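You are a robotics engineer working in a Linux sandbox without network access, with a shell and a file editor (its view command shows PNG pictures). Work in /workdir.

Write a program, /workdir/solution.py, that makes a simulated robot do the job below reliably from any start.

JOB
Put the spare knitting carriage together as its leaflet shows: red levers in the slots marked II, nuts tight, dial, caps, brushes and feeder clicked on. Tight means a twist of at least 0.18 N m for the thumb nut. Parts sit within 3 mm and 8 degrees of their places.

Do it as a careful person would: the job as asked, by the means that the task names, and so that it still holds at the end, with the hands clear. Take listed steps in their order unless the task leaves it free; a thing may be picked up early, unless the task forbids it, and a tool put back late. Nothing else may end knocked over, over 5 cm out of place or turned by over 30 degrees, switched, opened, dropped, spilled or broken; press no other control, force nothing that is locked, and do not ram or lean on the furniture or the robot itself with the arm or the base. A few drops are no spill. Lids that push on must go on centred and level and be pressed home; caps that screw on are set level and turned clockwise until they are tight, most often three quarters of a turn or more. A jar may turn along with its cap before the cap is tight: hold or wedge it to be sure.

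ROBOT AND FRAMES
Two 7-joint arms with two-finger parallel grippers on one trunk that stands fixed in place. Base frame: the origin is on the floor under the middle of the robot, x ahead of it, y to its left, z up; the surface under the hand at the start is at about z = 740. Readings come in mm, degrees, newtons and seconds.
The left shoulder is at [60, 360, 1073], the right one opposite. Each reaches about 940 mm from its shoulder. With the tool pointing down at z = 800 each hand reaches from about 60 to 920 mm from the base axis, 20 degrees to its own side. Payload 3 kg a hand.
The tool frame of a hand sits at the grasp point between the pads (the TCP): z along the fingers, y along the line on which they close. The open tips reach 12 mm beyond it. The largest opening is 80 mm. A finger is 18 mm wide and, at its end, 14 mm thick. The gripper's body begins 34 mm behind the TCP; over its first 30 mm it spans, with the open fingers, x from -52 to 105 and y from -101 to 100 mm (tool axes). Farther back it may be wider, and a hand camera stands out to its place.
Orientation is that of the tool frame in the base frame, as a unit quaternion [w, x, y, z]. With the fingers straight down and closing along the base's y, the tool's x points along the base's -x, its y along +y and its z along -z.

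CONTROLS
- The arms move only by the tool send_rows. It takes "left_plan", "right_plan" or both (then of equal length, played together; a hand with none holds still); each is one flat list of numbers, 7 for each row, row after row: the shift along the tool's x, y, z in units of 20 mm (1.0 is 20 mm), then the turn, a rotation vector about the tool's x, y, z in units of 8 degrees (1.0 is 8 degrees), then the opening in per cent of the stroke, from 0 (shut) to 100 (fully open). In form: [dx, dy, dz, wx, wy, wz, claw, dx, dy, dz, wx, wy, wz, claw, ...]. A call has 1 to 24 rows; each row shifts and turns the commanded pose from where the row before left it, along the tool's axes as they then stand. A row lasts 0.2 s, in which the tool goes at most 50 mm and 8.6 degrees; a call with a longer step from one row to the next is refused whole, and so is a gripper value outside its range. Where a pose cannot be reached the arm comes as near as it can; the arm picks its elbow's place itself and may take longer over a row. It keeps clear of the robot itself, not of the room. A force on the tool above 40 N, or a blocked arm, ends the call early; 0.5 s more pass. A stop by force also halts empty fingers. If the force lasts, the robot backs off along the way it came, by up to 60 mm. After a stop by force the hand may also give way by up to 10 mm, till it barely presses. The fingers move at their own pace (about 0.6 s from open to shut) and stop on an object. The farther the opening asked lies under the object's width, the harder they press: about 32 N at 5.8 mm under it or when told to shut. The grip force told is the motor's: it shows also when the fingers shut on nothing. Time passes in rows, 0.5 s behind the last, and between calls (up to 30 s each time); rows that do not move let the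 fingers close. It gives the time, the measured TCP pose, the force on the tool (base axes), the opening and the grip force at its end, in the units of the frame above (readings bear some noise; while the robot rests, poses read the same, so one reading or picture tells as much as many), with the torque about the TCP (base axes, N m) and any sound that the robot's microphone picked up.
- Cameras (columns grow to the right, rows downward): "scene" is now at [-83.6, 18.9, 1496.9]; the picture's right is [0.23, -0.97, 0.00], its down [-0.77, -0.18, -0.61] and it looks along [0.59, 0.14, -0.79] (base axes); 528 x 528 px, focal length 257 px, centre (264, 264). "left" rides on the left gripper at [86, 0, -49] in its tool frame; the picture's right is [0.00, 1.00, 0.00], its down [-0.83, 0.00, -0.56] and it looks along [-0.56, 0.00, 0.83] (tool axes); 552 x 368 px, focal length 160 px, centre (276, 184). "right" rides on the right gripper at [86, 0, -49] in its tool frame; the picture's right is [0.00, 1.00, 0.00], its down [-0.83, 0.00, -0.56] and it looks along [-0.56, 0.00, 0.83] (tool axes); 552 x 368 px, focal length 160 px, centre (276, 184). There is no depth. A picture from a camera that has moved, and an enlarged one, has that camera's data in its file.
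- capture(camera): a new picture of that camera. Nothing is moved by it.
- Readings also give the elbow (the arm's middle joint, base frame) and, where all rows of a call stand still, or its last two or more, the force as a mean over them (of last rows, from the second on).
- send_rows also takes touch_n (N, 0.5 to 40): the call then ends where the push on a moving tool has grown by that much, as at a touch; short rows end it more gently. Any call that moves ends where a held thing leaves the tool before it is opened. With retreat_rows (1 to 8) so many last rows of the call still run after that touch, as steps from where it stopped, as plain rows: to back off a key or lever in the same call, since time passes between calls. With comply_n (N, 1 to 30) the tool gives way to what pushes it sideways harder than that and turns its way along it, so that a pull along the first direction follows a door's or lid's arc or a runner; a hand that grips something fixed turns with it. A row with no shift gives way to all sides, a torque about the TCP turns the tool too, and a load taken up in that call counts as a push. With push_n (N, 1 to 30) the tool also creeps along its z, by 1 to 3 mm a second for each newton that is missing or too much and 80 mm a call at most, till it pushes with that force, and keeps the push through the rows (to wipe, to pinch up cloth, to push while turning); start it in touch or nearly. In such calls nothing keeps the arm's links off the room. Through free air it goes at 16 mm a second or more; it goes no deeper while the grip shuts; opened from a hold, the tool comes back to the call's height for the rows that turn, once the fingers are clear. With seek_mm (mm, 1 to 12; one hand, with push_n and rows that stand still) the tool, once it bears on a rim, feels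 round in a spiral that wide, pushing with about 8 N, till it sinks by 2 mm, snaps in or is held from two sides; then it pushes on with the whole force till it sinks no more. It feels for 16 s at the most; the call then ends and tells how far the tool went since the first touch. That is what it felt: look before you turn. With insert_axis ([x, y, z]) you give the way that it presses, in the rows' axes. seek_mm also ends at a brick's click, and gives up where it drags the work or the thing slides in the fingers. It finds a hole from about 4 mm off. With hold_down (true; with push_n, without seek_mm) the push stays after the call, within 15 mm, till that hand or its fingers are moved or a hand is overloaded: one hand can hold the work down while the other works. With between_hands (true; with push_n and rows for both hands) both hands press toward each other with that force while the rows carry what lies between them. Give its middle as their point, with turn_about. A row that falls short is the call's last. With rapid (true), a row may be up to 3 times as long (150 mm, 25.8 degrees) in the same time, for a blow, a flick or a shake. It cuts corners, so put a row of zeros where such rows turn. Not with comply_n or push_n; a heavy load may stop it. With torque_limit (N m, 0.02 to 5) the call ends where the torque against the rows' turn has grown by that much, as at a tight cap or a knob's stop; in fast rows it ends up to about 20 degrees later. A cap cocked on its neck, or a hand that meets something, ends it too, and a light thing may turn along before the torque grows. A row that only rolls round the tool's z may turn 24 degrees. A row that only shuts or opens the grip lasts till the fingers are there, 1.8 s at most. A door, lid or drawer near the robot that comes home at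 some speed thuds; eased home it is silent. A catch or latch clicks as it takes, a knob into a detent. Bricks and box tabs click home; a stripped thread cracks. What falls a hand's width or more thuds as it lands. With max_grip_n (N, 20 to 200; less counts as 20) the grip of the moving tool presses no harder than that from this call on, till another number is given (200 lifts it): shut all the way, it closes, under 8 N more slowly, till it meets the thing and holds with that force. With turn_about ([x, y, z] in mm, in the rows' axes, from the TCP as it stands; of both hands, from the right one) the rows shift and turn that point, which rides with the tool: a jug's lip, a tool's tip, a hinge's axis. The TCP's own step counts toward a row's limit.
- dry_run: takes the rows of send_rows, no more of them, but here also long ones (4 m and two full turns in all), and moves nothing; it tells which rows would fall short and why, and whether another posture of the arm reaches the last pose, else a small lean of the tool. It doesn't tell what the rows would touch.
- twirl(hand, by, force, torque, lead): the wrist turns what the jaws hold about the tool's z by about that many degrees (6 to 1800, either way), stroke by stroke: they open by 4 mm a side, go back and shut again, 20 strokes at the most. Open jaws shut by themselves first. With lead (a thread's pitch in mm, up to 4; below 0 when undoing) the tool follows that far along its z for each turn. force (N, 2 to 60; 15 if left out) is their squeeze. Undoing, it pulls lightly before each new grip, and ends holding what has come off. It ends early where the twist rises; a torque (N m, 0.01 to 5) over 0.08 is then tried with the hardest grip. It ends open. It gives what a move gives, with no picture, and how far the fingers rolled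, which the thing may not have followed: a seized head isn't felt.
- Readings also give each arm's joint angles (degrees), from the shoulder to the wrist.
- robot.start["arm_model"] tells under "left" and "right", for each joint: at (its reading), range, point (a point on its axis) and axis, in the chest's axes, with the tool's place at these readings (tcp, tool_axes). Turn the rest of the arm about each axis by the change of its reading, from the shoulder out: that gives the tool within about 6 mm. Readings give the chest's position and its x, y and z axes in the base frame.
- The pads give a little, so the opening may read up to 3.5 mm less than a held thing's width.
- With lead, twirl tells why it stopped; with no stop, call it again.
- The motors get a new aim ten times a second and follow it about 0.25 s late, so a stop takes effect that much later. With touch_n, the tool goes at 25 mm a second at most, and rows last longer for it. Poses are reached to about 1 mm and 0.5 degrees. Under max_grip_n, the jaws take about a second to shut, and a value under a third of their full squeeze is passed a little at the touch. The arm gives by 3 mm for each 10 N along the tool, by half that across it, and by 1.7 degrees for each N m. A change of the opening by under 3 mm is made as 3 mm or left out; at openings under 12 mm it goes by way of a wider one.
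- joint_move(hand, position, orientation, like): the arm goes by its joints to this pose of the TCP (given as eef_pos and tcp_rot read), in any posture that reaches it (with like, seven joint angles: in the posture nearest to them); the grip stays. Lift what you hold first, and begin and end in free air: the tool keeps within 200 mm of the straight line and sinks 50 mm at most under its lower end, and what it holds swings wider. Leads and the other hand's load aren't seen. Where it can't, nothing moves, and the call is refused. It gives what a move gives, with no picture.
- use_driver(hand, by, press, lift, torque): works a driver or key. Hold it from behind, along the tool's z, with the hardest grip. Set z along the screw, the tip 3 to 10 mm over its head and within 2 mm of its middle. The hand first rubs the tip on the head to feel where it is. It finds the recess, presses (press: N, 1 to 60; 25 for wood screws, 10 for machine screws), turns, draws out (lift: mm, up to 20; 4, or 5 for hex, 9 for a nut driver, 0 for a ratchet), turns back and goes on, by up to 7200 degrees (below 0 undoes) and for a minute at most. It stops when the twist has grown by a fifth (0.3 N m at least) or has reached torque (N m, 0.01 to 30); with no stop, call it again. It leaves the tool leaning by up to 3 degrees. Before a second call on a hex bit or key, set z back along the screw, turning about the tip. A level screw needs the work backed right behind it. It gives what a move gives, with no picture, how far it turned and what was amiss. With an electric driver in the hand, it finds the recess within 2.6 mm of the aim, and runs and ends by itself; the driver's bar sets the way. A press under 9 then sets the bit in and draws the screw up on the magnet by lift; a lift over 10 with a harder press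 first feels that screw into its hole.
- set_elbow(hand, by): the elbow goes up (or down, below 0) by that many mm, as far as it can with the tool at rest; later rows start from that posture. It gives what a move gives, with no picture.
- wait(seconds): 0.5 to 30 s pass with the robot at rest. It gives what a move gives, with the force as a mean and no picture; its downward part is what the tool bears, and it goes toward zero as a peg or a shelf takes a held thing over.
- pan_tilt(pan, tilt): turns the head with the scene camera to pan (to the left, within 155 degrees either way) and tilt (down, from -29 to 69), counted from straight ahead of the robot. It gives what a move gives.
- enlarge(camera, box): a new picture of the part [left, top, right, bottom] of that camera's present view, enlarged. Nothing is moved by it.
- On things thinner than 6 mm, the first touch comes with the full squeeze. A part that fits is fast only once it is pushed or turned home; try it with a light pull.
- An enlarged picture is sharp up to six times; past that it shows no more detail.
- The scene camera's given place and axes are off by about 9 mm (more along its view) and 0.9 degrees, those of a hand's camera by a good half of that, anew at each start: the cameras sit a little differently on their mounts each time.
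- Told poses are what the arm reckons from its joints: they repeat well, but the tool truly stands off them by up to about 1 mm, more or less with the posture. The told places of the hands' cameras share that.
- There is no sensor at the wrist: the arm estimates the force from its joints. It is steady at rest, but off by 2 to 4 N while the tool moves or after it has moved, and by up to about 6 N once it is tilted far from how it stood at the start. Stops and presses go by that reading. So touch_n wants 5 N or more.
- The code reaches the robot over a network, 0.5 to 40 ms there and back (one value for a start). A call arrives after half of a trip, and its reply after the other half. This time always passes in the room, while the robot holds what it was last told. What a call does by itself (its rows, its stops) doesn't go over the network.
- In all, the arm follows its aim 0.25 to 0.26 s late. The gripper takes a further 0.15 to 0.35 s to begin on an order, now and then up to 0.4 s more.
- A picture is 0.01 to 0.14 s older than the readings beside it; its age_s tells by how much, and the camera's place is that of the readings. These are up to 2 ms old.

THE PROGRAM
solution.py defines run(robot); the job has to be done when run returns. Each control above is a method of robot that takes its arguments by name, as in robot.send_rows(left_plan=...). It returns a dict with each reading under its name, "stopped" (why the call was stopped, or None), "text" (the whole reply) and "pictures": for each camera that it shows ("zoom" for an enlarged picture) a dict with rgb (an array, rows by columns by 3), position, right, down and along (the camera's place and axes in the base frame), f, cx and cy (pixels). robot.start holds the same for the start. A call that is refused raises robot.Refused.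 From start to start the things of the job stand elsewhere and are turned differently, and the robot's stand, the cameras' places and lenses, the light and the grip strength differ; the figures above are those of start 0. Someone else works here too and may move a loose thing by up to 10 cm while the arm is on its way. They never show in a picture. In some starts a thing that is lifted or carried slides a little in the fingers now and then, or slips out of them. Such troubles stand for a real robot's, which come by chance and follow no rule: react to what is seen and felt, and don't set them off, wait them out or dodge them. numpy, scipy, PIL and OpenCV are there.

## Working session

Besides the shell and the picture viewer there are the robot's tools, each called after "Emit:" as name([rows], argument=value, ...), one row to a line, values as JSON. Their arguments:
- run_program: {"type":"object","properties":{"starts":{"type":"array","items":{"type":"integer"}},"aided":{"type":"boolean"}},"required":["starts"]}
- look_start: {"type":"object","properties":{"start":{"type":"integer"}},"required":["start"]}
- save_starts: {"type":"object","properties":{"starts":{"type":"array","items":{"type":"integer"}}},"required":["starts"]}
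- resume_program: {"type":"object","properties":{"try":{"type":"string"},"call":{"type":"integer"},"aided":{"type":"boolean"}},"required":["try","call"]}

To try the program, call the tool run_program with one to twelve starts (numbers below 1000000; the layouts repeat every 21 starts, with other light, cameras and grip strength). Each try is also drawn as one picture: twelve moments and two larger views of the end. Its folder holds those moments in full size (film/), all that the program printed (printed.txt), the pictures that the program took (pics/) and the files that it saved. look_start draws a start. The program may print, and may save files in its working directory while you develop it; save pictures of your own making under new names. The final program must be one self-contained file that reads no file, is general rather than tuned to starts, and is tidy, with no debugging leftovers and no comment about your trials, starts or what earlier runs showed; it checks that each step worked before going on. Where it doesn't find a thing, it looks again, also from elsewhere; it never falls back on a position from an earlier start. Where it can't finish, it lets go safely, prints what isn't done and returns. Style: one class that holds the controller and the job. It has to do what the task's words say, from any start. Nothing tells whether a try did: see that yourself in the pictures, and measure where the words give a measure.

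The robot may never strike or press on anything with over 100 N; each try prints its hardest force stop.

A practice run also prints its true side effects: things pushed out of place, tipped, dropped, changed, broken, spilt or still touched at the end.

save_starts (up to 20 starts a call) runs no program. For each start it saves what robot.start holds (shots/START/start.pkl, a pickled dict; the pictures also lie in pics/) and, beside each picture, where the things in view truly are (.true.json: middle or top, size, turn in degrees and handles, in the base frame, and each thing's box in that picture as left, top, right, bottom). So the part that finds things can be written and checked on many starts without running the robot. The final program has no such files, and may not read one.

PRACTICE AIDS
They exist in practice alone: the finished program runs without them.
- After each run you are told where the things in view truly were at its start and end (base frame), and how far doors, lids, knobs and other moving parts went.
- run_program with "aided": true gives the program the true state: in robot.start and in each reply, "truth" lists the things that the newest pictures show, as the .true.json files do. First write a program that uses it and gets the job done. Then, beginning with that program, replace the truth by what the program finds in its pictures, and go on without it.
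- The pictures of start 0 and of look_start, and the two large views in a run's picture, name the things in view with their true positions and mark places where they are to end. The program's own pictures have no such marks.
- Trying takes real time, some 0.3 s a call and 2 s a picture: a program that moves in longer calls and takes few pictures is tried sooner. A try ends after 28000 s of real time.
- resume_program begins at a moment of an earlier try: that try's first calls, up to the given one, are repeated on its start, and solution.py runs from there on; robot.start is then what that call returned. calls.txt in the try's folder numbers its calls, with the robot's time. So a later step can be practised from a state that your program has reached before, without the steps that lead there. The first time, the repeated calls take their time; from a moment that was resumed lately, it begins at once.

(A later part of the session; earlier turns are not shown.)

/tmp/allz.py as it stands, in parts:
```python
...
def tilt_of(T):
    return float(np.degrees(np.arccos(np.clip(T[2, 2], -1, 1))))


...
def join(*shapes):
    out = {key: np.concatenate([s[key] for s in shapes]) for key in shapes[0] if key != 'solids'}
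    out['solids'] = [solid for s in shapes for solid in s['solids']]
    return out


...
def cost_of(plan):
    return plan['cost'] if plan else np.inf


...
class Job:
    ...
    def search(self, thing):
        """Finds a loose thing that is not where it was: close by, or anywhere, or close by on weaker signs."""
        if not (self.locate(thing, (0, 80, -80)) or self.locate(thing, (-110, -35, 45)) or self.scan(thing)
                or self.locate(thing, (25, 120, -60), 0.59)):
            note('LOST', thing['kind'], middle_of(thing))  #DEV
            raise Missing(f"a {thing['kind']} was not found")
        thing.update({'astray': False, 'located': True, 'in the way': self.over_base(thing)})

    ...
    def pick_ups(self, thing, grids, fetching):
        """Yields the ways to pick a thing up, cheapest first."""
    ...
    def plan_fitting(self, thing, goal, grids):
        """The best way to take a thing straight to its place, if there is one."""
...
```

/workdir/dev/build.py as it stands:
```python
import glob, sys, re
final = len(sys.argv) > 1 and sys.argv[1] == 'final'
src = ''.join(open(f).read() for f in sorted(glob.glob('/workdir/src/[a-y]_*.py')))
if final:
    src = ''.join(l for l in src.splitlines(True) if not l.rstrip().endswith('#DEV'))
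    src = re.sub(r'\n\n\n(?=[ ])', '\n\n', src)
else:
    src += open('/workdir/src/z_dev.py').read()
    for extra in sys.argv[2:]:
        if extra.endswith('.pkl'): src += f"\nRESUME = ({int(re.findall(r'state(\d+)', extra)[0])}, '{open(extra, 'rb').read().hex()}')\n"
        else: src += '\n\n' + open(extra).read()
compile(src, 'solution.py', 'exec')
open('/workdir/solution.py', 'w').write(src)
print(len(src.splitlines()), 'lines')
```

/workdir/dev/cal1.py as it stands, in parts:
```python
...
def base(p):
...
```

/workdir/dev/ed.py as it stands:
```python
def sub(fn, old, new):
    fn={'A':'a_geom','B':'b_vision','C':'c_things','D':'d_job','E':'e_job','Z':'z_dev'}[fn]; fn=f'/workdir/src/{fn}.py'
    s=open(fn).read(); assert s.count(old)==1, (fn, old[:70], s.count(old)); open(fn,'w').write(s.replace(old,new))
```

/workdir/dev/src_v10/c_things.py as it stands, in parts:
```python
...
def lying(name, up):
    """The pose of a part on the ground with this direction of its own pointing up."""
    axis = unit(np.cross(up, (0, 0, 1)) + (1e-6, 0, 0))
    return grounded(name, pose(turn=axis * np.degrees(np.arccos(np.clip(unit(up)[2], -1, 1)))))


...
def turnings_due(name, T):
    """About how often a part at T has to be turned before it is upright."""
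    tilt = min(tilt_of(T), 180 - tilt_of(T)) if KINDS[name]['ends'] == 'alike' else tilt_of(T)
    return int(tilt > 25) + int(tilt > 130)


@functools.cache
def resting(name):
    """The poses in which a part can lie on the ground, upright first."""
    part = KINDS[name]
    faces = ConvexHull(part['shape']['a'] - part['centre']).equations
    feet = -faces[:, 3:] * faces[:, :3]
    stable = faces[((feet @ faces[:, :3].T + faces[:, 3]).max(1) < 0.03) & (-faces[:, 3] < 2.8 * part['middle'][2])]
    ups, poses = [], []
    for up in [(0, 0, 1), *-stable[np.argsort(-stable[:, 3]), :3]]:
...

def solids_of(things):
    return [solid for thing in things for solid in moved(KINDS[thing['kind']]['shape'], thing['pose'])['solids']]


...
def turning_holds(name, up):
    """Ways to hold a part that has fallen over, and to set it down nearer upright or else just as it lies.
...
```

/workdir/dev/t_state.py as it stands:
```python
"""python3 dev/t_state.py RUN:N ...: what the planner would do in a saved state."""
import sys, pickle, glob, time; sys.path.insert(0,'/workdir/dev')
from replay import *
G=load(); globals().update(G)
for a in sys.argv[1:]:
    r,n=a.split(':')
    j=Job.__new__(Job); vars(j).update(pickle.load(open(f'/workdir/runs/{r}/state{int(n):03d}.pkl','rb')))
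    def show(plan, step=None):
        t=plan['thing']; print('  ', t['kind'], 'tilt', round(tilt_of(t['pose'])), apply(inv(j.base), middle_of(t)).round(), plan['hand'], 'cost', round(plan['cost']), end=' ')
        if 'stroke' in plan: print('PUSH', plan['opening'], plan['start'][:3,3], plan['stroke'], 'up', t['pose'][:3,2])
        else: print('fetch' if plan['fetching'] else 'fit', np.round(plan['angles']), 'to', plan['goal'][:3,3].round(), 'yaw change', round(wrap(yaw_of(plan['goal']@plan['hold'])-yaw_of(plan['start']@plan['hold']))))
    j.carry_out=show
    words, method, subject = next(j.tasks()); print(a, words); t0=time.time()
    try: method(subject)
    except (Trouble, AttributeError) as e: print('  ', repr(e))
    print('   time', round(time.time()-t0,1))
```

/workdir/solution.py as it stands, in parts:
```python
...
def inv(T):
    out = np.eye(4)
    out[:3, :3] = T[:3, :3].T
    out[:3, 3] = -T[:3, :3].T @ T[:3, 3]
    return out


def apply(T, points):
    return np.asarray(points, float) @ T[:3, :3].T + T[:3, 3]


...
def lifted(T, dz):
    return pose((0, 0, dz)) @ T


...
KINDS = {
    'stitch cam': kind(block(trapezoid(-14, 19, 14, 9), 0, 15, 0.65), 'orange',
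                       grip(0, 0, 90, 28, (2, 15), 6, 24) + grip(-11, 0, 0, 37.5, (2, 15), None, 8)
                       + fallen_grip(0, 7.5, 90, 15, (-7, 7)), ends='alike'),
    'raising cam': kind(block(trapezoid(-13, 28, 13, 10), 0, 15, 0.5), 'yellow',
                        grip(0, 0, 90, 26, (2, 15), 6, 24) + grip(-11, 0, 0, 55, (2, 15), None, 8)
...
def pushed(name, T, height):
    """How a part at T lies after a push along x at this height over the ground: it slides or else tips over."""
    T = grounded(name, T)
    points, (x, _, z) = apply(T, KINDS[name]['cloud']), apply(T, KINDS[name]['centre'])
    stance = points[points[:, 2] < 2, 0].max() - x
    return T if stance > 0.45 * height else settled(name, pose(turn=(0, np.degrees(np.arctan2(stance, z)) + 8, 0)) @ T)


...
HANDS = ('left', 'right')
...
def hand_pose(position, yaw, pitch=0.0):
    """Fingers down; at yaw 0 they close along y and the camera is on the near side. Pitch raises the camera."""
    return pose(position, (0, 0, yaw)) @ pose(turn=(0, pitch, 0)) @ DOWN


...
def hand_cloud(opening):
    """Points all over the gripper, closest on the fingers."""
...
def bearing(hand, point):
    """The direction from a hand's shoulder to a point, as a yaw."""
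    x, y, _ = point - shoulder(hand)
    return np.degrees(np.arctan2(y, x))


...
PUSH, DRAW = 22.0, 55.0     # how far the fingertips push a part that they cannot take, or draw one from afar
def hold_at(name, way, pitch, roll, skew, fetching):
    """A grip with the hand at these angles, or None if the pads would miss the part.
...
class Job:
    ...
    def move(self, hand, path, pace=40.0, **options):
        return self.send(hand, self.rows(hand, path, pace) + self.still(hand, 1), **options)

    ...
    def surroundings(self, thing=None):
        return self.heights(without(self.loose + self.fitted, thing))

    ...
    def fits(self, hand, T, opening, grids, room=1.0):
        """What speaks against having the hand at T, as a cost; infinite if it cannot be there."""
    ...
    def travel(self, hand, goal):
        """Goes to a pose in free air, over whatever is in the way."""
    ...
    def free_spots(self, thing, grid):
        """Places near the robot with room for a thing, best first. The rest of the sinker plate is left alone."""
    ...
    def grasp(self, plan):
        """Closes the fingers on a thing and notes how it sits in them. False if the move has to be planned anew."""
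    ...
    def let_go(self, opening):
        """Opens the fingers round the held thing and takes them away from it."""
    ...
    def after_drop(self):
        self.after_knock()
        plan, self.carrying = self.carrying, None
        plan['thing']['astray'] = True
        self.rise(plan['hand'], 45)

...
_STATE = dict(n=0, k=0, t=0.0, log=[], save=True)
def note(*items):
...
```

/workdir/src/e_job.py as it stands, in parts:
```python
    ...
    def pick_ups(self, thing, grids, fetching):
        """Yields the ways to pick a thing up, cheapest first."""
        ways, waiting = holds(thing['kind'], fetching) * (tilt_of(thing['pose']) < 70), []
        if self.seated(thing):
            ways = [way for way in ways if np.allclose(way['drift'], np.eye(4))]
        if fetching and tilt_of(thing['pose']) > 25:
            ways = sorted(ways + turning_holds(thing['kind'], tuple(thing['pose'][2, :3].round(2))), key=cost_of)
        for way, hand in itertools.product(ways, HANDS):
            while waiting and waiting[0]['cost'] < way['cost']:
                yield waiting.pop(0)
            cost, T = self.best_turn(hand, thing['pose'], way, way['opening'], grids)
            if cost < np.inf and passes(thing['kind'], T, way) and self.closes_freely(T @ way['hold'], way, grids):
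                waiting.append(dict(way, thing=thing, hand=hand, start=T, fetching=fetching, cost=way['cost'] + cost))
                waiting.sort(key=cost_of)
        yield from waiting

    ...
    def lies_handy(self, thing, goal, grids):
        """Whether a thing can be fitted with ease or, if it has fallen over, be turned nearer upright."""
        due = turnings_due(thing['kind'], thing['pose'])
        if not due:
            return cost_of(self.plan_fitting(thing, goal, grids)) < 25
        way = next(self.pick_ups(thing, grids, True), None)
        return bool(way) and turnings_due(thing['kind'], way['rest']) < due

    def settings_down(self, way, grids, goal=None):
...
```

```bash
cd /workdir/dev && python3 - <<'EOF'
from ed import sub
sub('E','''        due = turnings_due(thing['kind'], thing['pose'])
        if not due:
            return cost_of(self.plan_fitting(thing, goal, grids)) < 25
        way = next(self.pick_ups(thing, grids, True), None)
        return bool(way) and turnings_due(thing['kind'], way['rest']) < due
''','''        name, due = thing['kind'], turnings_due(thing['kind'], thing['pose'])
        if not due:
            return cost_of(self.plan_fitting(thing, goal, grids)) < 25
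        way = can_be_turned(name, upward(thing)) and next(self.pick_ups(thing, grids, True), None)
        return bool(way) and turnings_due(name, way['rest']) < due
''')
sub('E',"turning_holds(thing['kind'], tuple(thing['pose'][2, :3].round(2)))","turning_holds(thing['kind'], upward(thing))")
sub('C','''def solids_of(things):''','''def upward(thing):
    """The direction of its own that points up."""
    return tuple(thing['pose'][2, :3].round(2))


def solids_of(things):''')
s=open('../src/c_things.py').read()
s=s.rstrip('\n')+'''


@functools.cache
def can_be_turned(name, up):
    due = turnings_due(name, lying(name, up))
    return any(turnings_due(name, way['rest']) < due for way in turning_holds(name, up))
'''
open('../src/c_things.py','w').write(s)
EOF
cat x_side.py x_stop.py; cd ..; timeout 300 python3 -u dev/t_state.py 037_start108:203 037_start106:423 | cut -c1-200
```

```text
def assemble(self):
    h='left'; self.claw[h]=60
    for y,yaws in ((43,(-90,)),(-43,(80,-90))):
        for yaw in yaws:
            for pitch,dz in ((-12,60),(25,50)):
                T=hand_pose(apply(self.base,(-62,y,dz)),yaw,pitch)
                while self.headroom(self.heights()[1],T,hand_cloud(60))<5: T=lifted(T,5)
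                try: self.travel(h,T)
                except Trouble as e: note('TROUBLE',e); continue
                v=self.photograph(h,apply(self.base,[(-85,y,0),(-54,y,0),(-71,y,28)]),6)
                cv2.imwrite(f'side{_STATE["n"]}.png',np.clip(v['rgb'],0,255).astype(np.uint8)[...,::-1])
                for z in (2,7):
                    P,s=self.refine([v],KINDS['nut']['shape'],self.base@flat(-71,y,z),(.6,.6,2,.5,.5,1),(2,1.2,.8))
                    note('nut',y,z,(inv(self.base)@P)[:3,3],s)
    r=self.robot.dry_run(left_plan=[0,0,-2,0,0,0,50,0,0,-40,0,0,0,50,0,0,40,0,0,0,50]); note({k:v for k,v in r.items() if k!='pictures'})
    r=self.robot.dry_run(left_plan=[0,0,-2,0,0,0,50]); note({k:v for k,v in r.items() if k!='pictures'})
    self.park(h); self.robot.capture(camera='scene')
Job.assemble=assemble
_all_tasks = Job.tasks
def _tasks(self):
    _STATE.setdefault('first', len(self.fitted))
    if len(self.fitted) < _STATE['first'] + MORE:
        yield from _all_tasks(self)
Job.tasks = _tasks
MORE = 1
037_start108:203 fit a raising cam
   raising cam tilt 90 [-220. -206.   -9.] left cost 56 PUSH 0 [444.71 -53.49 772.09] [-25.81  -3.39   8.  ] up [0.99 0.13 0.  ]
   time 2.4
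037_start106:423 fit a stitch cam
   stitch cam tilt 90 [-200.   26.   -8.] right cost 62 fetch [  0.  48. -42.   1.  13.  14.] to [441. 223. 749.] yaw change 35
   time 6.2
```

```bash
cd /workdir && cat > dev/x_topple.py <<'EOF'
_STATE['limit'] = 1150
_assemble, _all_tasks = Job.assemble, Job.tasks


def _tasks(self):
    if len(self.fitted) < 3:
        yield from _all_tasks(self)


def _topple(job, thing, order):
    name, grids = thing['kind'], job.surroundings(thing)
    for k, hand in itertools.product(order, HANDS):
        plain = hold_at(name, KINDS[name]['grips'][k], -28, 0, 0, True)
        if not plain or job.fits(hand, thing['pose'] @ plain['hold'], plain['opening'], grids) > 9:
            continue
        for spot in job.free_spots(thing, grids[1])[:12]:
            T = hand_pose((*spot, job.table + 10), bearing(hand, np.append(spot, 0)) + 180 * 0, 52)
            for yaw in (0, 180, 90, -90):
                T = hand_pose((*spot, job.table + 10), bearing(hand, np.append(spot, 0)) + yaw, 52)
                while (apply(T, hand_cloud(round(plain['opening'])))[:, 2].min() < job.table + 2.5
                       or apply(T @ inv(plain['hold']), KINDS[name]['cloud'])[:, 2].min() < job.table + 2):
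                    T = lifted(T, 1)
                if job.fits(hand, T, plain['opening'], grids) < 9:
                    plan = dict(plain, thing=thing, hand=hand, start=thing['pose'], goal=thing['pose'], fetching=True)
                    if job.grasp(plan):
                        job.travel(hand, lifted(T, 25))
                        job.move(hand, [T], 4, touch_n=8)
                        job.let_go(plain['opening'])
                        thing['astray'] = True
                        note('INJECT toppled', name, k)
                    return


def _assemble_toppled(self):
    rng = np.random.default_rng(int(abs(self.base[0, 3] * 1e4)) % 100000)
    for thing in [t for t in self.loose if 'cam' in t['kind']]:
        try:
            _topple(self, thing, [(2, 3, 0, 1), (3, 2, 1, 0), (3, 2, 0, 1), (0, 1, 2, 3)][rng.integers(4)])
        except Dropped:
            self.after_drop()
        except Trouble as e:
            note('TROUBLE', e)
            if self.carrying:
                break
    _assemble(self)


Job.tasks, Job.assemble = _tasks, _assemble_toppled
EOF
python3 dev/build.py dev dev/x_topple.py && python3 -c "import ast;ast.parse(open('solution.py').read())"
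```

```text
2458 lines
```

Emit:
run_program(starts=[106,108,111,116])

```text
start 106: the program ran to its end; ended at 624 s after 262 calls; force stops 0; side effects: none; picture: runs/038_start106/film.png
truly, at the start (base frame, mm): raising cam middle [546.0, 39.0, 747.0], turned 146.0 degrees; stitch cam middle [442.0, -243.0, 747.0], turned 166.0 degrees; stitch cam middle [455.0, -165.0, 747.0], turned 26.0 degrees; loose hold lever middle [410.0, 60.0, 756.0], turned -37.0 degrees; loose slip lever middle [539.0, -85.0, 756.0], turned -91.0 degrees; loose hold lever middle [479.0, 44.0, 756.0], turned -87.0 degrees; loose slip lever middle [879.0, -38.0, 756.0], turned 170.0 degrees; carriage cover middle [679.0, 599.0, 759.0], turned 93.0 degrees; dial ring middle [385.0, 145.0, 744.0], turned -16.0 degrees; loose carriage handle middle [864.0, 553.0, 766.0], turned -164.0 degrees; counter tripper middle [725.0, 7.0, 749.0], turned 9.0 degrees; sinker plate middle [410.0, 385.0, 747.0], turned -102.0 degrees; numbered dial middle [296.0, -115.0, 748.0], turned -57.0 degrees; handle cap middle [634.0, -11.0, 748.0], turned 102.0 degrees; handle cap middle [538.0, -151.0, 748.0], turned -28.0 degrees; thumb nut middle [766.0, -143.0, 750.0], turned -36.0 degrees
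truly, at the end (base frame, mm): raising cam middle [693.0, 250.0, 769.0], turned -90.0 degrees; stitch cam middle [633.0, 214.0, 769.0], turned -90.0 degrees; stitch cam middle [633.0, 286.0, 769.0], turned 90.0 degrees; loose hold lever middle [410.0, 60.0, 756.0], turned -37.0 degrees; loose slip lever middle [539.0, -85.0, 756.0], turned -91.0 degrees; loose hold lever middle [479.0, 44.0, 756.0], turned -87.0 degrees; loose slip lever middle [879.0, -38.0, 756.0], turned 170.0 degrees; carriage cover middle [679.0, 599.0, 759.0], turned 93.0 degrees; dial ring middle [385.0, 145.0, 744.0], turned -16.0 degrees; loose carriage handle middle [864.0, 553.0, 766.0], turned -164.0 degrees; counter tripper middle [725.0, 7.0, 749.0], turned 9.0 degrees; sinker plate middle [410.0, 385.0, 747.0], turned -102.0 degrees; numbered dial middle [296.0, -115.0, 748.0], turned -57.0 degrees; handle cap middle [634.0, -11.0, 748.0], turned 102.0 degrees; handle cap middle [538.0, -151.0, 748.0], turned -28.0 degrees; thumb nut middle [766.0, -143.0, 750.0], turned -36.0 degrees
The carriage is put together.

start 108: the program ran to its end; ended at 656 s after 270 calls; force stops 0; side effects: none; picture: runs/038_start108/film.png
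truly, at the start (base frame, mm): raising cam middle [493.0, -220.0, 747.0], turned -73.0 degrees; stitch cam middle [750.0, -140.0, 747.0], turned 158.0 degrees; stitch cam middle [394.0, -111.0, 747.0], turned 170.0 degrees; loose hold lever middle [609.0, -100.0, 756.0], turned -120.0 degrees; loose slip lever middle [405.0, 61.0, 756.0], turned 99.0 degrees; loose hold lever middle [821.0, -165.0, 756.0], turned -58.0 degrees; loose slip lever middle [403.0, -239.0, 756.0], turned -91.0 degrees; carriage cover middle [675.0, 540.0, 759.0], turned 85.0 degrees; dial ring middle [536.0, -73.0, 744.0], turned 113.0 degrees; loose carriage handle middle [854.0, 479.0, 766.0], turned -8.0 degrees; counter tripper middle [718.0, -227.0, 749.0], turned 99.0 degrees; sinker plate middle [404.0, 445.0, 757.0], turned -58.0 degrees; numbered dial middle [906.0, -192.0, 748.0], turned 80.0 degrees; handle cap middle [708.0, -285.0, 748.0], turned -71.0 degrees; handle cap middle [550.0, -283.0, 748.0], turned 107.0 degrees; thumb nut middle [485.0, 23.0, 750.0], turned -23.0 degrees
truly, at the end (base frame, mm): raising cam middle [692.0, 150.0, 769.0], turned -90.0 degrees; stitch cam middle [632.0, 113.0, 769.0], turned -90.0 degrees; stitch cam middle [632.0, 186.0, 769.0], turned 89.0 degrees; loose hold lever middle [609.0, -100.0, 756.0], turned -120.0 degrees; loose slip lever middle [405.0, 61.0, 756.0], turned 99.0 degrees; loose hold lever middle [821.0, -165.0, 756.0], turned -58.0 degrees; loose slip lever middle [403.0, -239.0, 756.0], turned -91.0 degrees; carriage cover middle [675.0, 540.0, 759.0], turned 85.0 degrees; dial ring middle [536.0, -73.0, 744.0], turned 113.0 degrees; loose carriage handle middle [854.0, 479.0, 766.0], turned -8.0 degrees;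 counter tripper middle [671.0, -130.0, 749.0], turned 100.0 degrees; sinker plate middle [404.0, 445.0, 757.0], turned -58.0 degrees; numbered dial middle [906.0, -192.0, 748.0], turned 80.0 degrees; handle cap middle [708.0, -285.0, 748.0], turned -71.0 degrees; handle cap middle [550.0, -283.0, 748.0], turned 107.0 degrees; thumb nut middle [485.0, 23.0, 750.0], turned -23.0 degrees
The carriage is put together.

start 111: the program ran to its end; ended at 541 s after 224 calls; force stops 0; side effects: none; picture: runs/038_start111/film.png
truly, at the start (base frame, mm): raising cam middle [423.0, 174.0, 747.0], turned -57.0 degrees; stitch cam middle [487.0, 36.0, 747.0], turned -65.0 degrees; stitch cam middle [472.0, -42.0, 747.0], turned 141.0 degrees; loose hold lever middle [619.0, -133.0, 756.0], turned -160.0 degrees; loose slip lever middle [545.0, -36.0, 756.0], turned 69.0 degrees; loose hold lever middle [442.0, 107.0, 756.0], turned -164.0 degrees; loose slip lever middle [563.0, 80.0, 756.0], turned -165.0 degrees; carriage cover middle [682.0, 557.0, 759.0], turned -72.0 degrees; dial ring middle [650.0, 27.0, 744.0], turned -75.0 degrees; loose carriage handle middle [841.0, 644.0, 766.0], turned -65.0 degrees; counter tripper middle [690.0, -179.0, 749.0], turned 76.0 degrees; sinker plate middle [423.0, 369.0, 747.0], turned 75.0 degrees; numbered dial middle [322.0, 31.0, 748.0], turned 59.0 degrees; handle cap middle [744.0, 0.0, 748.0], turned 106.0 degrees; handle cap middle [567.0, -158.0, 748.0], turned -20.0 degrees; thumb nut middle [624.0, -182.0, 750.0], turned -161.0 degrees
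truly, at the end (base frame, mm): raising cam middle [693.0, 250.0, 769.0], turned 90.0 degrees; stitch cam middle [633.0, 286.0, 769.0], turned -91.0 degrees; stitch cam middle [632.0, 215.0, 769.0], turned -90.0 degrees; loose hold lever middle [619.0, -133.0, 756.0], turned -160.0 degrees; loose slip lever middle [545.0, -36.0, 756.0], turned 69.0 degrees; loose hold lever middle [442.0, 107.0, 756.0], turned -164.0 degrees; loose slip lever middle [563.0, 80.0, 756.0], turned -165.0 degrees; carriage cover middle [682.0, 557.0, 759.0], turned -72.0 degrees; dial ring middle [650.0, 27.0, 744.0], turned -75.0 degrees; loose carriage handle middle [841.0, 644.0, 766.0], turned -65.0 degrees; counter tripper middle [690.0, -179.0, 749.0], turned 76.0 degrees; sinker plate middle [423.0, 369.0, 747.0], turned 75.0 degrees; numbered dial middle [322.0, 31.0, 748.0], turned 59.0 degrees; handle cap middle [744.0, 0.0, 748.0], turned 106.0 degrees; handle cap middle [567.0, -158.0, 748.0], turned -20.0 degrees; thumb nut middle [624.0, -182.0, 750.0], turned -161.0 degrees
 57  128s TROUBLE the fingers did not close well on the stitch cam
The carriage is put together.

start 116: the program ran to its end; ended at 670 s after 267 calls; force stops 0; side effects: none; picture: runs/038_start116/film.png
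truly, at the start (base frame, mm): raising cam middle [648.0, -23.0, 747.0], turned 123.0 degrees; stitch cam middle [604.0, -302.0, 747.0], turned -161.0 degrees; stitch cam middle [453.0, -110.0, 747.0], turned 176.0 degrees; loose hold lever middle [593.0, -247.0, 756.0], turned -18.0 degrees; loose slip lever middle [508.0, 25.0, 756.0], turned -93.0 degrees; loose hold lever middle [728.0, -64.0, 756.0], turned -158.0 degrees; loose slip lever middle [688.0, -174.0, 756.0], turned -49.0 degrees; carriage cover middle [665.0, 463.0, 759.0], turned -86.0 degrees; dial ring middle [458.0, 135.0, 744.0], turned -130.0 degrees; loose carriage handle middle [819.0, 439.0, 766.0], turned 83.0 degrees; counter tripper middle [804.0, -266.0, 749.0], turned 13.0 degrees; sinker plate middle [459.0, 383.0, 747.0], turned -59.0 degrees; numbered dial middle [729.0, -241.0, 748.0], turned 49.0 degrees; handle cap middle [645.0, -85.0, 748.0], turned -77.0 degrees; handle cap middle [545.0, 83.0, 748.0], turned -130.0 degrees; thumb nut middle [386.0, -36.0, 750.0], turned 135.0 degrees
truly, at the end (base frame, mm): raising cam middle [742.0, 150.0, 769.0], turned -90.0 degrees; stitch cam middle [683.0, 114.0, 769.0], turned -90.0 degrees; stitch cam middle [683.0, 186.0, 769.0], turned 89.0 degrees; loose hold lever middle [593.0, -247.0, 756.0], turned -18.0 degrees; loose slip lever middle [508.0, 25.0, 756.0], turned -93.0 degrees; loose hold lever middle [728.0, -64.0, 756.0], turned -158.0 degrees; loose slip lever middle [688.0, -174.0, 756.0], turned -49.0 degrees; carriage cover middle [665.0, 463.0, 759.0], turned -86.0 degrees; dial ring middle [458.0, 135.0, 744.0], turned -130.0 degrees; loose carriage handle middle [819.0, 439.0, 766.0], turned 83.0 degrees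; counter tripper middle [804.0, -266.0, 749.0], turned 13.0 degrees; sinker plate middle [459.0, 383.0, 747.0], turned -59.0 degrees; numbered dial middle [729.0, -241.0, 748.0], turned 49.0 degrees; handle cap middle [645.0, -85.0, 748.0], turned -77.0 degrees; handle cap middle [545.0, 83.0, 748.0], turned -130.0 degrees; thumb nut middle [386.0, -36.0, 750.0], turned 135.0 degrees
The carriage is put together.
```

```bash
cd /workdir; for s in 106 108 111 116; do echo == $s; grep -E "MOVE.*fetch|LOCATED|PUSH|bad grasp" runs/038_start$s/notes.txt | sed -e 's/\.[0-9][0-9]//g' -e 's/ up \[.*//' -e 's/ from .*//' -e 's/ yaw .*//' -e 's/located True//' | awk '{$2="";print}' | cut -c1-80 | tr '\n' ';'; echo; done
```

```text
== 106
110  LOCATED raising cam 0 tilt 89;124  LOCATED stitch cam 1 tilt 90;138  LOCATED stitch cam 1 tilt 0;161  PUSH stitch cam left cost 54 [513 -234 781] [-28 -9 8];184  LOCATED stitch cam 0 tilt 0;215  PUSH raising cam left cost 51 [556 19 792] [-24 -22 8];238  LOCATED raising cam 1 tilt 1;
== 108
109  LOCATED raising cam 0 tilt 90;123  LOCATED stitch cam 1 tilt 90;139  LOCATED stitch cam 1 tilt 0;162  PUSH stitch cam right cost 57 [666 -177 781] [25 -13 8];187  LOCATED stitch cam 1 tilt 0;187  MOVE 1 tripper fetch right cost 22 [0 0 0];220  PUSH raising cam left cost 50 [516 -159 792] [-20 -26 8];247  LOCATED raising cam 1 tilt 0;
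== 111
54  bad grasp None [-0 0 -0];102  LOCATED stitch cam 1 tilt 0;119  LOCATED stitch cam 0 tilt 89;137  LOCATED raising cam 1 tilt 0;156  PUSH stitch cam right cost 54 [459 -101 780] [-11 27 8];181  LOCATED stitch cam 1 tilt 1;
== 116
111  LOCATED raising cam 0 tilt 89;127  LOCATED stitch cam 1 tilt 0;143  LOCATED stitch cam 0 tilt 90;164  MOVE 1 stitch cam fetch left cost 46 [48 -28 14 0 52 14];198  LOCATED stitch cam 1 tilt 0;221  PUSH raising cam left cost 47 [592 -40 791] [-23 -23 8];244  LOCATED raising cam 1 tilt 0;
```

```bash
cd /workdir && ls runs/037_start108/state1[1-4]*; (cat dev/x_stop.py; echo "_STATE['limit'] = 420") > /tmp/x_stop2.py; python3 dev/build.py dev /tmp/x_stop2.py $(ls runs/037_start108/state12*.pkl | tail -1); sed -n 125,131p runs/037_start108/calls.txt | cut -c1-100
```

```text
runs/037_start108/state112.pkl
runs/037_start108/state129.pkl
runs/037_start108/state147.pkl
2420 lines
125 269.9 s send_rows
126 271.7 s send_rows
127 273.2 s send_rows
128 274.5 s send_rows
129 275.7 s send_rows
130 276.1 s dry_run
131 280.7 s send_rows
```

Emit:
resume_program(try="037_start108", call=129)

```text
start 108: the program ran to its end; ended at 535 s after 73 calls; force stops 0; side effects: none; picture: runs/039_start108/film.png
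truly, at the start (base frame, mm): raising cam middle [493.0, -220.0, 747.0], turned -73.0 degrees; stitch cam middle [750.0, -140.0, 747.0], turned 158.0 degrees; stitch cam middle [394.0, -111.0, 747.0], turned 170.0 degrees; loose hold lever middle [609.0, -100.0, 756.0], turned -120.0 degrees; loose slip lever middle [405.0, 61.0, 756.0], turned 99.0 degrees; loose hold lever middle [821.0, -165.0, 756.0], turned -58.0 degrees; loose slip lever middle [403.0, -239.0, 756.0], turned -91.0 degrees; carriage cover middle [675.0, 540.0, 759.0], turned 85.0 degrees; dial ring middle [536.0, -73.0, 744.0], turned 113.0 degrees; loose carriage handle middle [854.0, 479.0, 766.0], turned -8.0 degrees; counter tripper middle [718.0, -227.0, 749.0], turned 99.0 degrees; sinker plate middle [404.0, 445.0, 757.0], turned -58.0 degrees; numbered dial middle [906.0, -192.0, 748.0], turned 80.0 degrees; handle cap middle [708.0, -285.0, 748.0], turned -71.0 degrees; handle cap middle [550.0, -283.0, 748.0], turned 107.0 degrees; thumb nut middle [485.0, 23.0, 750.0], turned -23.0 degrees
truly, at the end (base frame, mm): raising cam middle [658.0, -134.0, 753.0], turned -83.0 degrees; stitch cam middle [632.0, 113.0, 769.0], turned -90.0 degrees; stitch cam middle [633.0, 186.0, 769.0], turned -90.0 degrees; loose hold lever middle [609.0, -100.0, 756.0], turned -120.0 degrees; loose slip lever middle [405.0, 61.0, 756.0], turned 99.0 degrees; loose hold lever middle [821.0, -165.0, 756.0], turned -58.0 degrees; loose slip lever middle [403.0, -239.0, 756.0], turned -91.0 degrees; carriage cover middle [675.0, 540.0, 759.0], turned 85.0 degrees; dial ring middle [536.0, -73.0, 744.0], turned 113.0 degrees; loose carriage handle middle [854.0, 479.0, 766.0], turned -8.0 degrees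; counter tripper middle [718.0, -227.0, 749.0], turned 99.0 degrees; sinker plate middle [404.0, 445.0, 757.0], turned -58.0 degrees; numbered dial middle [906.0, -192.0, 748.0], turned 80.0 degrees; handle cap middle [708.0, -285.0, 748.0], turned -71.0 degrees; handle cap middle [550.0, -283.0, 748.0], turned 107.0 degrees; thumb nut middle [485.0, 23.0, 750.0], turned -23.0 degrees
202  536s EXCEPTION Traceback (most recent call last):
  Fil "solution.py", line 2250, in assemble
    checkpoint(self)  #DEV
    ~~~~~~~~~~^^^^^^
  File "solution.py", line 2381, in checkpoint
    raise SystemExit('dev time limit')
SystemExit: dev time limit
```

```bash
cd /workdir; grep -E "MOVE|LOCATED|PUSH|pushed|bad grasp" runs/039_start108/notes.txt | sed -e 's/\.[0-9][0-9]//g' | cut -c1-150; grep -n "def pushed" -A8 src/c_things.py | tail -5
```

```text
145  316s LOCATED raising cam 0 tilt 90 yaw -172 [591 -68 753]
145  316s MOVE 2 raising cam fetch left cost 100 [0 0 -90 90 37 14] from [583 -69 753] to [662 -130 753] tilts 90 90
176  411s LOCATED raising cam 0 tilt 89 yaw -172 [670 -132 753]
176  411s PUSH raising cam right located True cost 57 [697 -128 772] [-26 -3 8] up [0 0 0]
181  455s pushed to [670 -132 780]  
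200  497s LOCATED raising cam 0 tilt 89 yaw -173 [657 -133 753]
188-    stance = points[points[:, 2] < 2, 0].max() - x
189-    return T if stance > 0.45 * height else settled(name, pose(turn=(0, np.degrees(np.arctan2(stance, z)) + 8, 0)) @ T)
190-
191-
192-def turnings_due(name, T):
```

```bash
cd /workdir/dev && python3 - <<'EOF'
from ed import sub
sub('C','''    """About how often a part at T has to be turned before it is upright."""
    tilt = min(tilt_of(T), 180 - tilt_of(T)) if KINDS[name]['ends'] == 'alike' else tilt_of(T)
    return int(tilt > 25) + int(tilt > 130)
''','''    """About how often a part at T has to be turned before it is upright.

    A cam on its wide end stands too firmly to be tipped over, so it is first rolled onto a slanted side.
    """
    tilt = min(tilt_of(T), 180 - tilt_of(T)) if KINDS[name]['ends'] == 'alike' else tilt_of(T)
    return int(tilt > 25) + int(tilt > 130) + int(name.endswith('cam') and T[2, 0] > 0.9)
''')
sub('C','stance > 0.45 * height','stance > 0.3 * height')
EOF
cd ..; timeout 300 python3 -u dev/t_state.py 039_start108:145 039_start108:176 037_start106:181 037_start106:423 038_start106:161 038_start106:215 038_start111:156 034_start75:768 2>&1 | cut -c1-170; python3 dev/build.py dev /tmp/x_stop2.py runs/037_start108/state129.pkl
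```

```text
039_start108:145 fit a raising cam
   raising cam tilt 90 [ -47. -218.   -9.] left cost 101 fetch [  0.   0. -91.  90.  38.  14.] to [ 663. -131.  753.] yaw change 0
   time 2.8
039_start108:176 fit a raising cam
   raising cam tilt 89 [  32. -282.   -9.] right cost 122 fetch [-28.  48. 166.  90.  54.  14.] to [ 663. -181.  770.] yaw change 0
   time 3.7
037_start106:181 fit a stitch cam
   stitch cam tilt 90 [-170.  -55.   -8.] right cost 62 fetch [  0.  48. -42.   1.  13.  14.] to [441. 248. 749.] yaw change 35
   time 2.4
037_start106:423 fit a stitch cam
   stitch cam tilt 90 [-200.   26.   -8.] right cost 62 fetch [  0.  48. -42.   1.  13.  14.] to [441. 223. 749.] yaw change 35
   time 4.1
038_start106:161 fit a stitch cam
   stitch cam tilt 90 [-152. -503.   -9.] right cost 57 PUSH 0 [ 502.47 -238.67  781.84] [-21.89 -14.03   8.  ] up [ 0.84  0.54 -0.  ]
   time 1.5
038_start106:215 fit a raising cam
   raising cam tilt 90 [-104. -256.   -7.] left cost 51 PUSH 0 [556.27  19.08 792.17] [-24.76 -22.2    8.  ] up [0.55 0.84 0.  ]
   time 1.7
038_start111:156 fit a stitch cam
   stitch cam tilt 90 [-200. -329.   -9.] right cost 56 PUSH 0 [457.67 -96.42 780.82] [-16.12  20.42   8.  ] up [ 0.62 -0.78  0.  ]
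   time 1.4
034_start75:768 fit a nut
   nut tilt 56 [-127.   93.   -9.] left cost 131 PUSH 0 [528.34 274.92 774.42] [-34.57 -53.46   0.  ] up [0.04 0.83 0.56]
   time 2.8
2423 lines
```

```bash
cd /workdir && python3 - <<'EOF'
import glob,re
out=[]
for f in sorted(glob.glob('runs/0[23]*/notes.txt')):
    L=open(f).read().split('\n')
    for i,l in enumerate(L):
        m=re.search(r'MOVE \d+ (.*) fetch \w+ cost \S+ \[([^\]]*)\] from',l)
        if m and len(m[2].split())==6:
            a=[float(x) for x in m[2].split()]
            if a[4]<22:
                nxt=next((x for x in L[i+1:] if 'LOCATED '+m[1] in x or 'bad grasp' in x or 'DROPPED' in x),'')
                out.append(f"{m[1]}({a[0]:.0f},{a[1]:.0f},b{a[4]:.0f},rest{a[3]:.0f})->"+('BAD' if 'bad' in nxt else 'DROP' if 'DROP' in nxt else nxt.split('tilt')[-1].split()[0][:3] if nxt else '?'))
print('; '.join(sorted(out)))
EOF
```

```text
brush(-12,48,b16,rest123)->121; brush(-12,48,b16,rest123)->121; brush(-12,48,b16,rest123)->BAD; brush(-12,48,b16,rest124)->122; brush(-28,48,b16,rest0)->0.2; brush(-28,48,b16,rest0)->0.2; brush(-28,48,b16,rest0)->0.3; brush(0,0,b16,rest124)->122; brush(0,0,b18,rest124)->121; brush(0,48,b16,rest123)->178; brush(0,48,b16,rest124)->178; brush(30,-28,b16,rest123)->178; brush(30,-28,b16,rest124)->121; brush(44,-22,b16,rest0)->0.2; brush(48,-28,b16,rest0)->0.3; feeder(0,0,b0,rest0)->DROP; feeder(0,0,b19,rest90)->90.; handle(-28,48,b21,rest0)->0.1; handle(-28,48,b21,rest0)->DROP; hold lever(-28,48,b13,rest0)->0.1; hold lever(-28,48,b13,rest0)->0.2; hold lever(-28,48,b13,rest0)->0.3; hold lever(-28,48,b13,rest0)->0.4; hold lever(-28,48,b13,rest0)->0.4; hold lever(-28,48,b13,rest0)->0.5; hold lever(-28,48,b13,rest0)->0.5; hold lever(-28,48,b13,rest0)->0.5; hold lever(-28,48,b13,rest0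)->0.5; hold lever(-28,48,b13,rest0)->0.5; hold lever(-28,48,b13,rest0)->0.5; hold lever(-28,48,b13,rest0)->0.6; hold lever(-28,48,b13,rest0)->0.7; hold lever(-28,48,b13,rest0)->0.8; hold lever(-28,48,b13,rest0)->92.; hold lever(-28,48,b16,rest0)->0.1; hold lever(-28,48,b16,rest0)->0.7; hold lever(0,0,b13,rest90)->91.; hold lever(0,0,b17,rest90)->91.; hold lever(48,-28,b10,rest0)->91.; hold lever(48,-28,b10,rest0)->91.; hold lever(48,-28,b11,rest0)->0.4; hold lever(48,-28,b11,rest0)->0.7; hold lever(48,-28,b16,rest0)->0.4; nut(0,0,b12,rest90)->90.; slip lever(-22,44,b20,rest0)->0.4; slip lever(-28,48,b21,rest0)->0.2; slip lever(-28,48,b21,rest0)->0.3; slip lever(-28,48,b21,rest0)->0.3; slip lever(-28,48,b21,rest0)->0.3; slip lever(-28,48,b21,rest0)->0.4; slip lever(-28,48,b21,rest0)->DROP; slip lever(44,-22,b17,rest0)->0.2; slip lever(48,-28,b16,rest0)->0.1; slip lever(50,0,b0,rest0)->0.3; stitch cam(0,48,b12,rest180)->DROP; stitch cam(0,48,b13,rest0)->BAD; stitch cam(0,48,b13,rest0)->BAD; tripper(-12,48,b21,rest0)->0.1
```

```bash
cd /workdir/dev && python3 - <<'EOF'
from ed import sub
sub('C','stance > 0.3 * height','stance > 0.45 * height')
sub('C','''    """About how often a part at T has to be turned before it is upright.

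    A cam on its wide end stands too firmly to be tipped over, so it is first rolled onto a slanted side.
    """
    tilt = min(tilt_of(T), 180 - tilt_of(T)) if KINDS[name]['ends'] == 'alike' else tilt_of(T)
    return int(tilt > 25) + int(tilt > 130) + int(name.endswith('cam') and T[2, 0] > 0.9)
''','''    """About how often a part at T has to be turned before it is upright."""
    tilt = min(tilt_of(T), 180 - tilt_of(T)) if KINDS[name]['ends'] == 'alike' else tilt_of(T)
    return int(tilt > 25) + int(tilt > 130) + on_wide_end(name, T)


def on_wide_end(name, T):
    """Whether a cam stands on its wide end, where it is too firm to tip and too tapered to be held by its sides."""
    return bool(name.endswith('cam') and T[2, 0] > 0.9)


def good_turn(name, T, rest):
    """Whether a part at T can be brought to rest so in one turn, and is then nearer upright."""
    return on_wide_end(name, T) <= turnings_due(name, rest) < turnings_due(name, T)
''')
sub('C',"take != put and turnings_due(name, rest) >= turnings_due(name, T):","take != put and not good_turn(name, T, rest):")
sub('C','''    due = turnings_due(name, lying(name, up))
    return any(turnings_due(name, way['rest']) < due for way in turning_holds(name, up))
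''','''    return any(good_turn(name, lying(name, up), way['rest']) for way in turning_holds(name, up))
''')
sub('E','''        name, due = thing['kind'], turnings_due(thing['kind'], thing['pose'])
        if not due:
            return cost_of(self.plan_fitting(thing, goal, grids)) < 25
        way = can_be_turned(name, upward(thing)) and next(self.pick_ups(thing, grids, True), None)
        return bool(way) and turnings_due(name, way['rest']) < due
''','''        if not turnings_due(thing['kind'], thing['pose']):
            return cost_of(self.plan_fitting(thing, goal, grids)) < 25
        way = can_be_turned(thing['kind'], upward(thing)) and next(self.pick_ups(thing, grids, True), None)
        return bool(way) and good_turn(thing['kind'], thing['pose'], way['rest'])
''')
sub('E','''            due_then = turnings_due(name, pushed(name, inv(frame) @ thing['pose'], height))
''','''            rest = pushed(name, inv(frame) @ thing['pose'], height)
''')
sub('E','''            if due_then < due and not blocked and length == PUSH:
                effort = 50 + 30 * due_then + 4 * way @ up - 2 * outward
''','''            if good_turn(name, thing['pose'], rest) and not blocked and length == PUSH:
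                effort = 50 + 30 * turnings_due(name, rest) + 4 * way @ up - 2 * outward
''')
EOF
cd ..; timeout 300 python3 -u dev/t_state.py 039_start108:176 037_start106:181 037_start106:423 038_start106:215 038_start116:164 034_start75:768 2>&1 | grep -v "^ *time" | cut -c1-150; python3 dev/build.py dev /tmp/x_stop2.py runs/037_start108/state129.pkl; sed -i "s/_STATE\['limit'\] = 420/_STATE['limit'] = 480/" solution.py
```

```text
039_start108:176 fit a raising cam
   raising cam tilt 89 [  32. -282.   -9.] right cost 122 fetch [-28.  48. 166.  90.  54.  14.] to [ 663. -181.  770.] yaw change 0
037_start106:181 fit a stitch cam
   stitch cam tilt 90 [-170.  -55.   -8.] right cost 116 fetch [-28.  48. 166.  90.  46.  14.] to [441. 238. 762.] yaw change 130
037_start106:423 fit a stitch cam
   stitch cam tilt 90 [-200.   26.   -8.] right cost 117 fetch [  48.  -28. -166.   90.   55.   14.] to [452. 224. 762.] yaw change -80
038_start106:215 fit a raising cam
   raising cam tilt 90 [-104. -256.   -7.] left cost 51 PUSH 0 [556.27  19.08 792.17] [-24.76 -22.2    8.  ] up [0.55 0.84 0.  ]
038_start116:164 fit a stitch cam
   stitch cam tilt 90 [-144. -302.   -8.] left cost 46 fetch [ 48. -28.  14.   1.  52.  14.] to [ 493. -130.  743.] yaw change 130
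034_start75:768 fit a nut
   nut tilt 56 [-127.   93.   -9.] right cost 56 PUSH 0 [514.09 271.33 774.42] [ -0.17 -35.49   8.  ] up [0.04 0.83 0.56]
2428 lines
```

Emit:
resume_program(try="037_start108", call=129)

```text
start 108: the program ran to its end; ended at 642 s after 137 calls; force stops 0; side effects: none; picture: runs/040_start108/film.png
truly, at the start (base frame, mm): raising cam middle [493.0, -220.0, 747.0], turned -73.0 degrees; stitch cam middle [750.0, -140.0, 747.0], turned 158.0 degrees; stitch cam middle [394.0, -111.0, 747.0], turned 170.0 degrees; loose hold lever middle [609.0, -100.0, 756.0], turned -120.0 degrees; loose slip lever middle [405.0, 61.0, 756.0], turned 99.0 degrees; loose hold lever middle [821.0, -165.0, 756.0], turned -58.0 degrees; loose slip lever middle [403.0, -239.0, 756.0], turned -91.0 degrees; carriage cover middle [675.0, 540.0, 759.0], turned 85.0 degrees; dial ring middle [536.0, -73.0, 744.0], turned 113.0 degrees; loose carriage handle middle [854.0, 479.0, 766.0], turned -8.0 degrees; counter tripper middle [718.0, -227.0, 749.0], turned 99.0 degrees; sinker plate middle [404.0, 445.0, 757.0], turned -58.0 degrees; numbered dial middle [906.0, -192.0, 748.0], turned 80.0 degrees; handle cap middle [708.0, -285.0, 748.0], turned -71.0 degrees; handle cap middle [550.0, -283.0, 748.0], turned 107.0 degrees; thumb nut middle [485.0, 23.0, 750.0], turned -23.0 degrees
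truly, at the end (base frame, mm): raising cam middle [693.0, 150.0, 769.0], turned -90.0 degrees; stitch cam middle [633.0, 113.0, 769.0], turned -90.0 degrees; stitch cam middle [633.0, 186.0, 769.0], turned -90.0 degrees; loose hold lever middle [609.0, -100.0, 756.0], turned -120.0 degrees; loose slip lever middle [405.0, 61.0, 756.0], turned 99.0 degrees; loose hold lever middle [821.0, -165.0, 756.0], turned -58.0 degrees; loose slip lever middle [403.0, -239.0, 756.0], turned -91.0 degrees; carriage cover middle [675.0, 540.0, 759.0], turned 85.0 degrees; dial ring middle [536.0, -73.0, 744.0], turned 113.0 degrees; loose carriage handle middle [854.0, 479.0, 766.0], turned -8.0 degrees; counter tripper middle [718.0, -227.0, 749.0], turned 99.0 degrees; sinker plate middle [404.0, 445.0, 757.0], turned -58.0 degrees; numbered dial middle [906.0, -192.0, 748.0], turned 80.0 degrees; handle cap middle [708.0, -285.0, 748.0], turned -71.0 degrees; handle cap middle [550.0, -283.0, 748.0], turned 107.0 degrees; thumb nut middle [485.0, 23.0, 750.0], turned -23.0 degrees
The carriage is put together.
```

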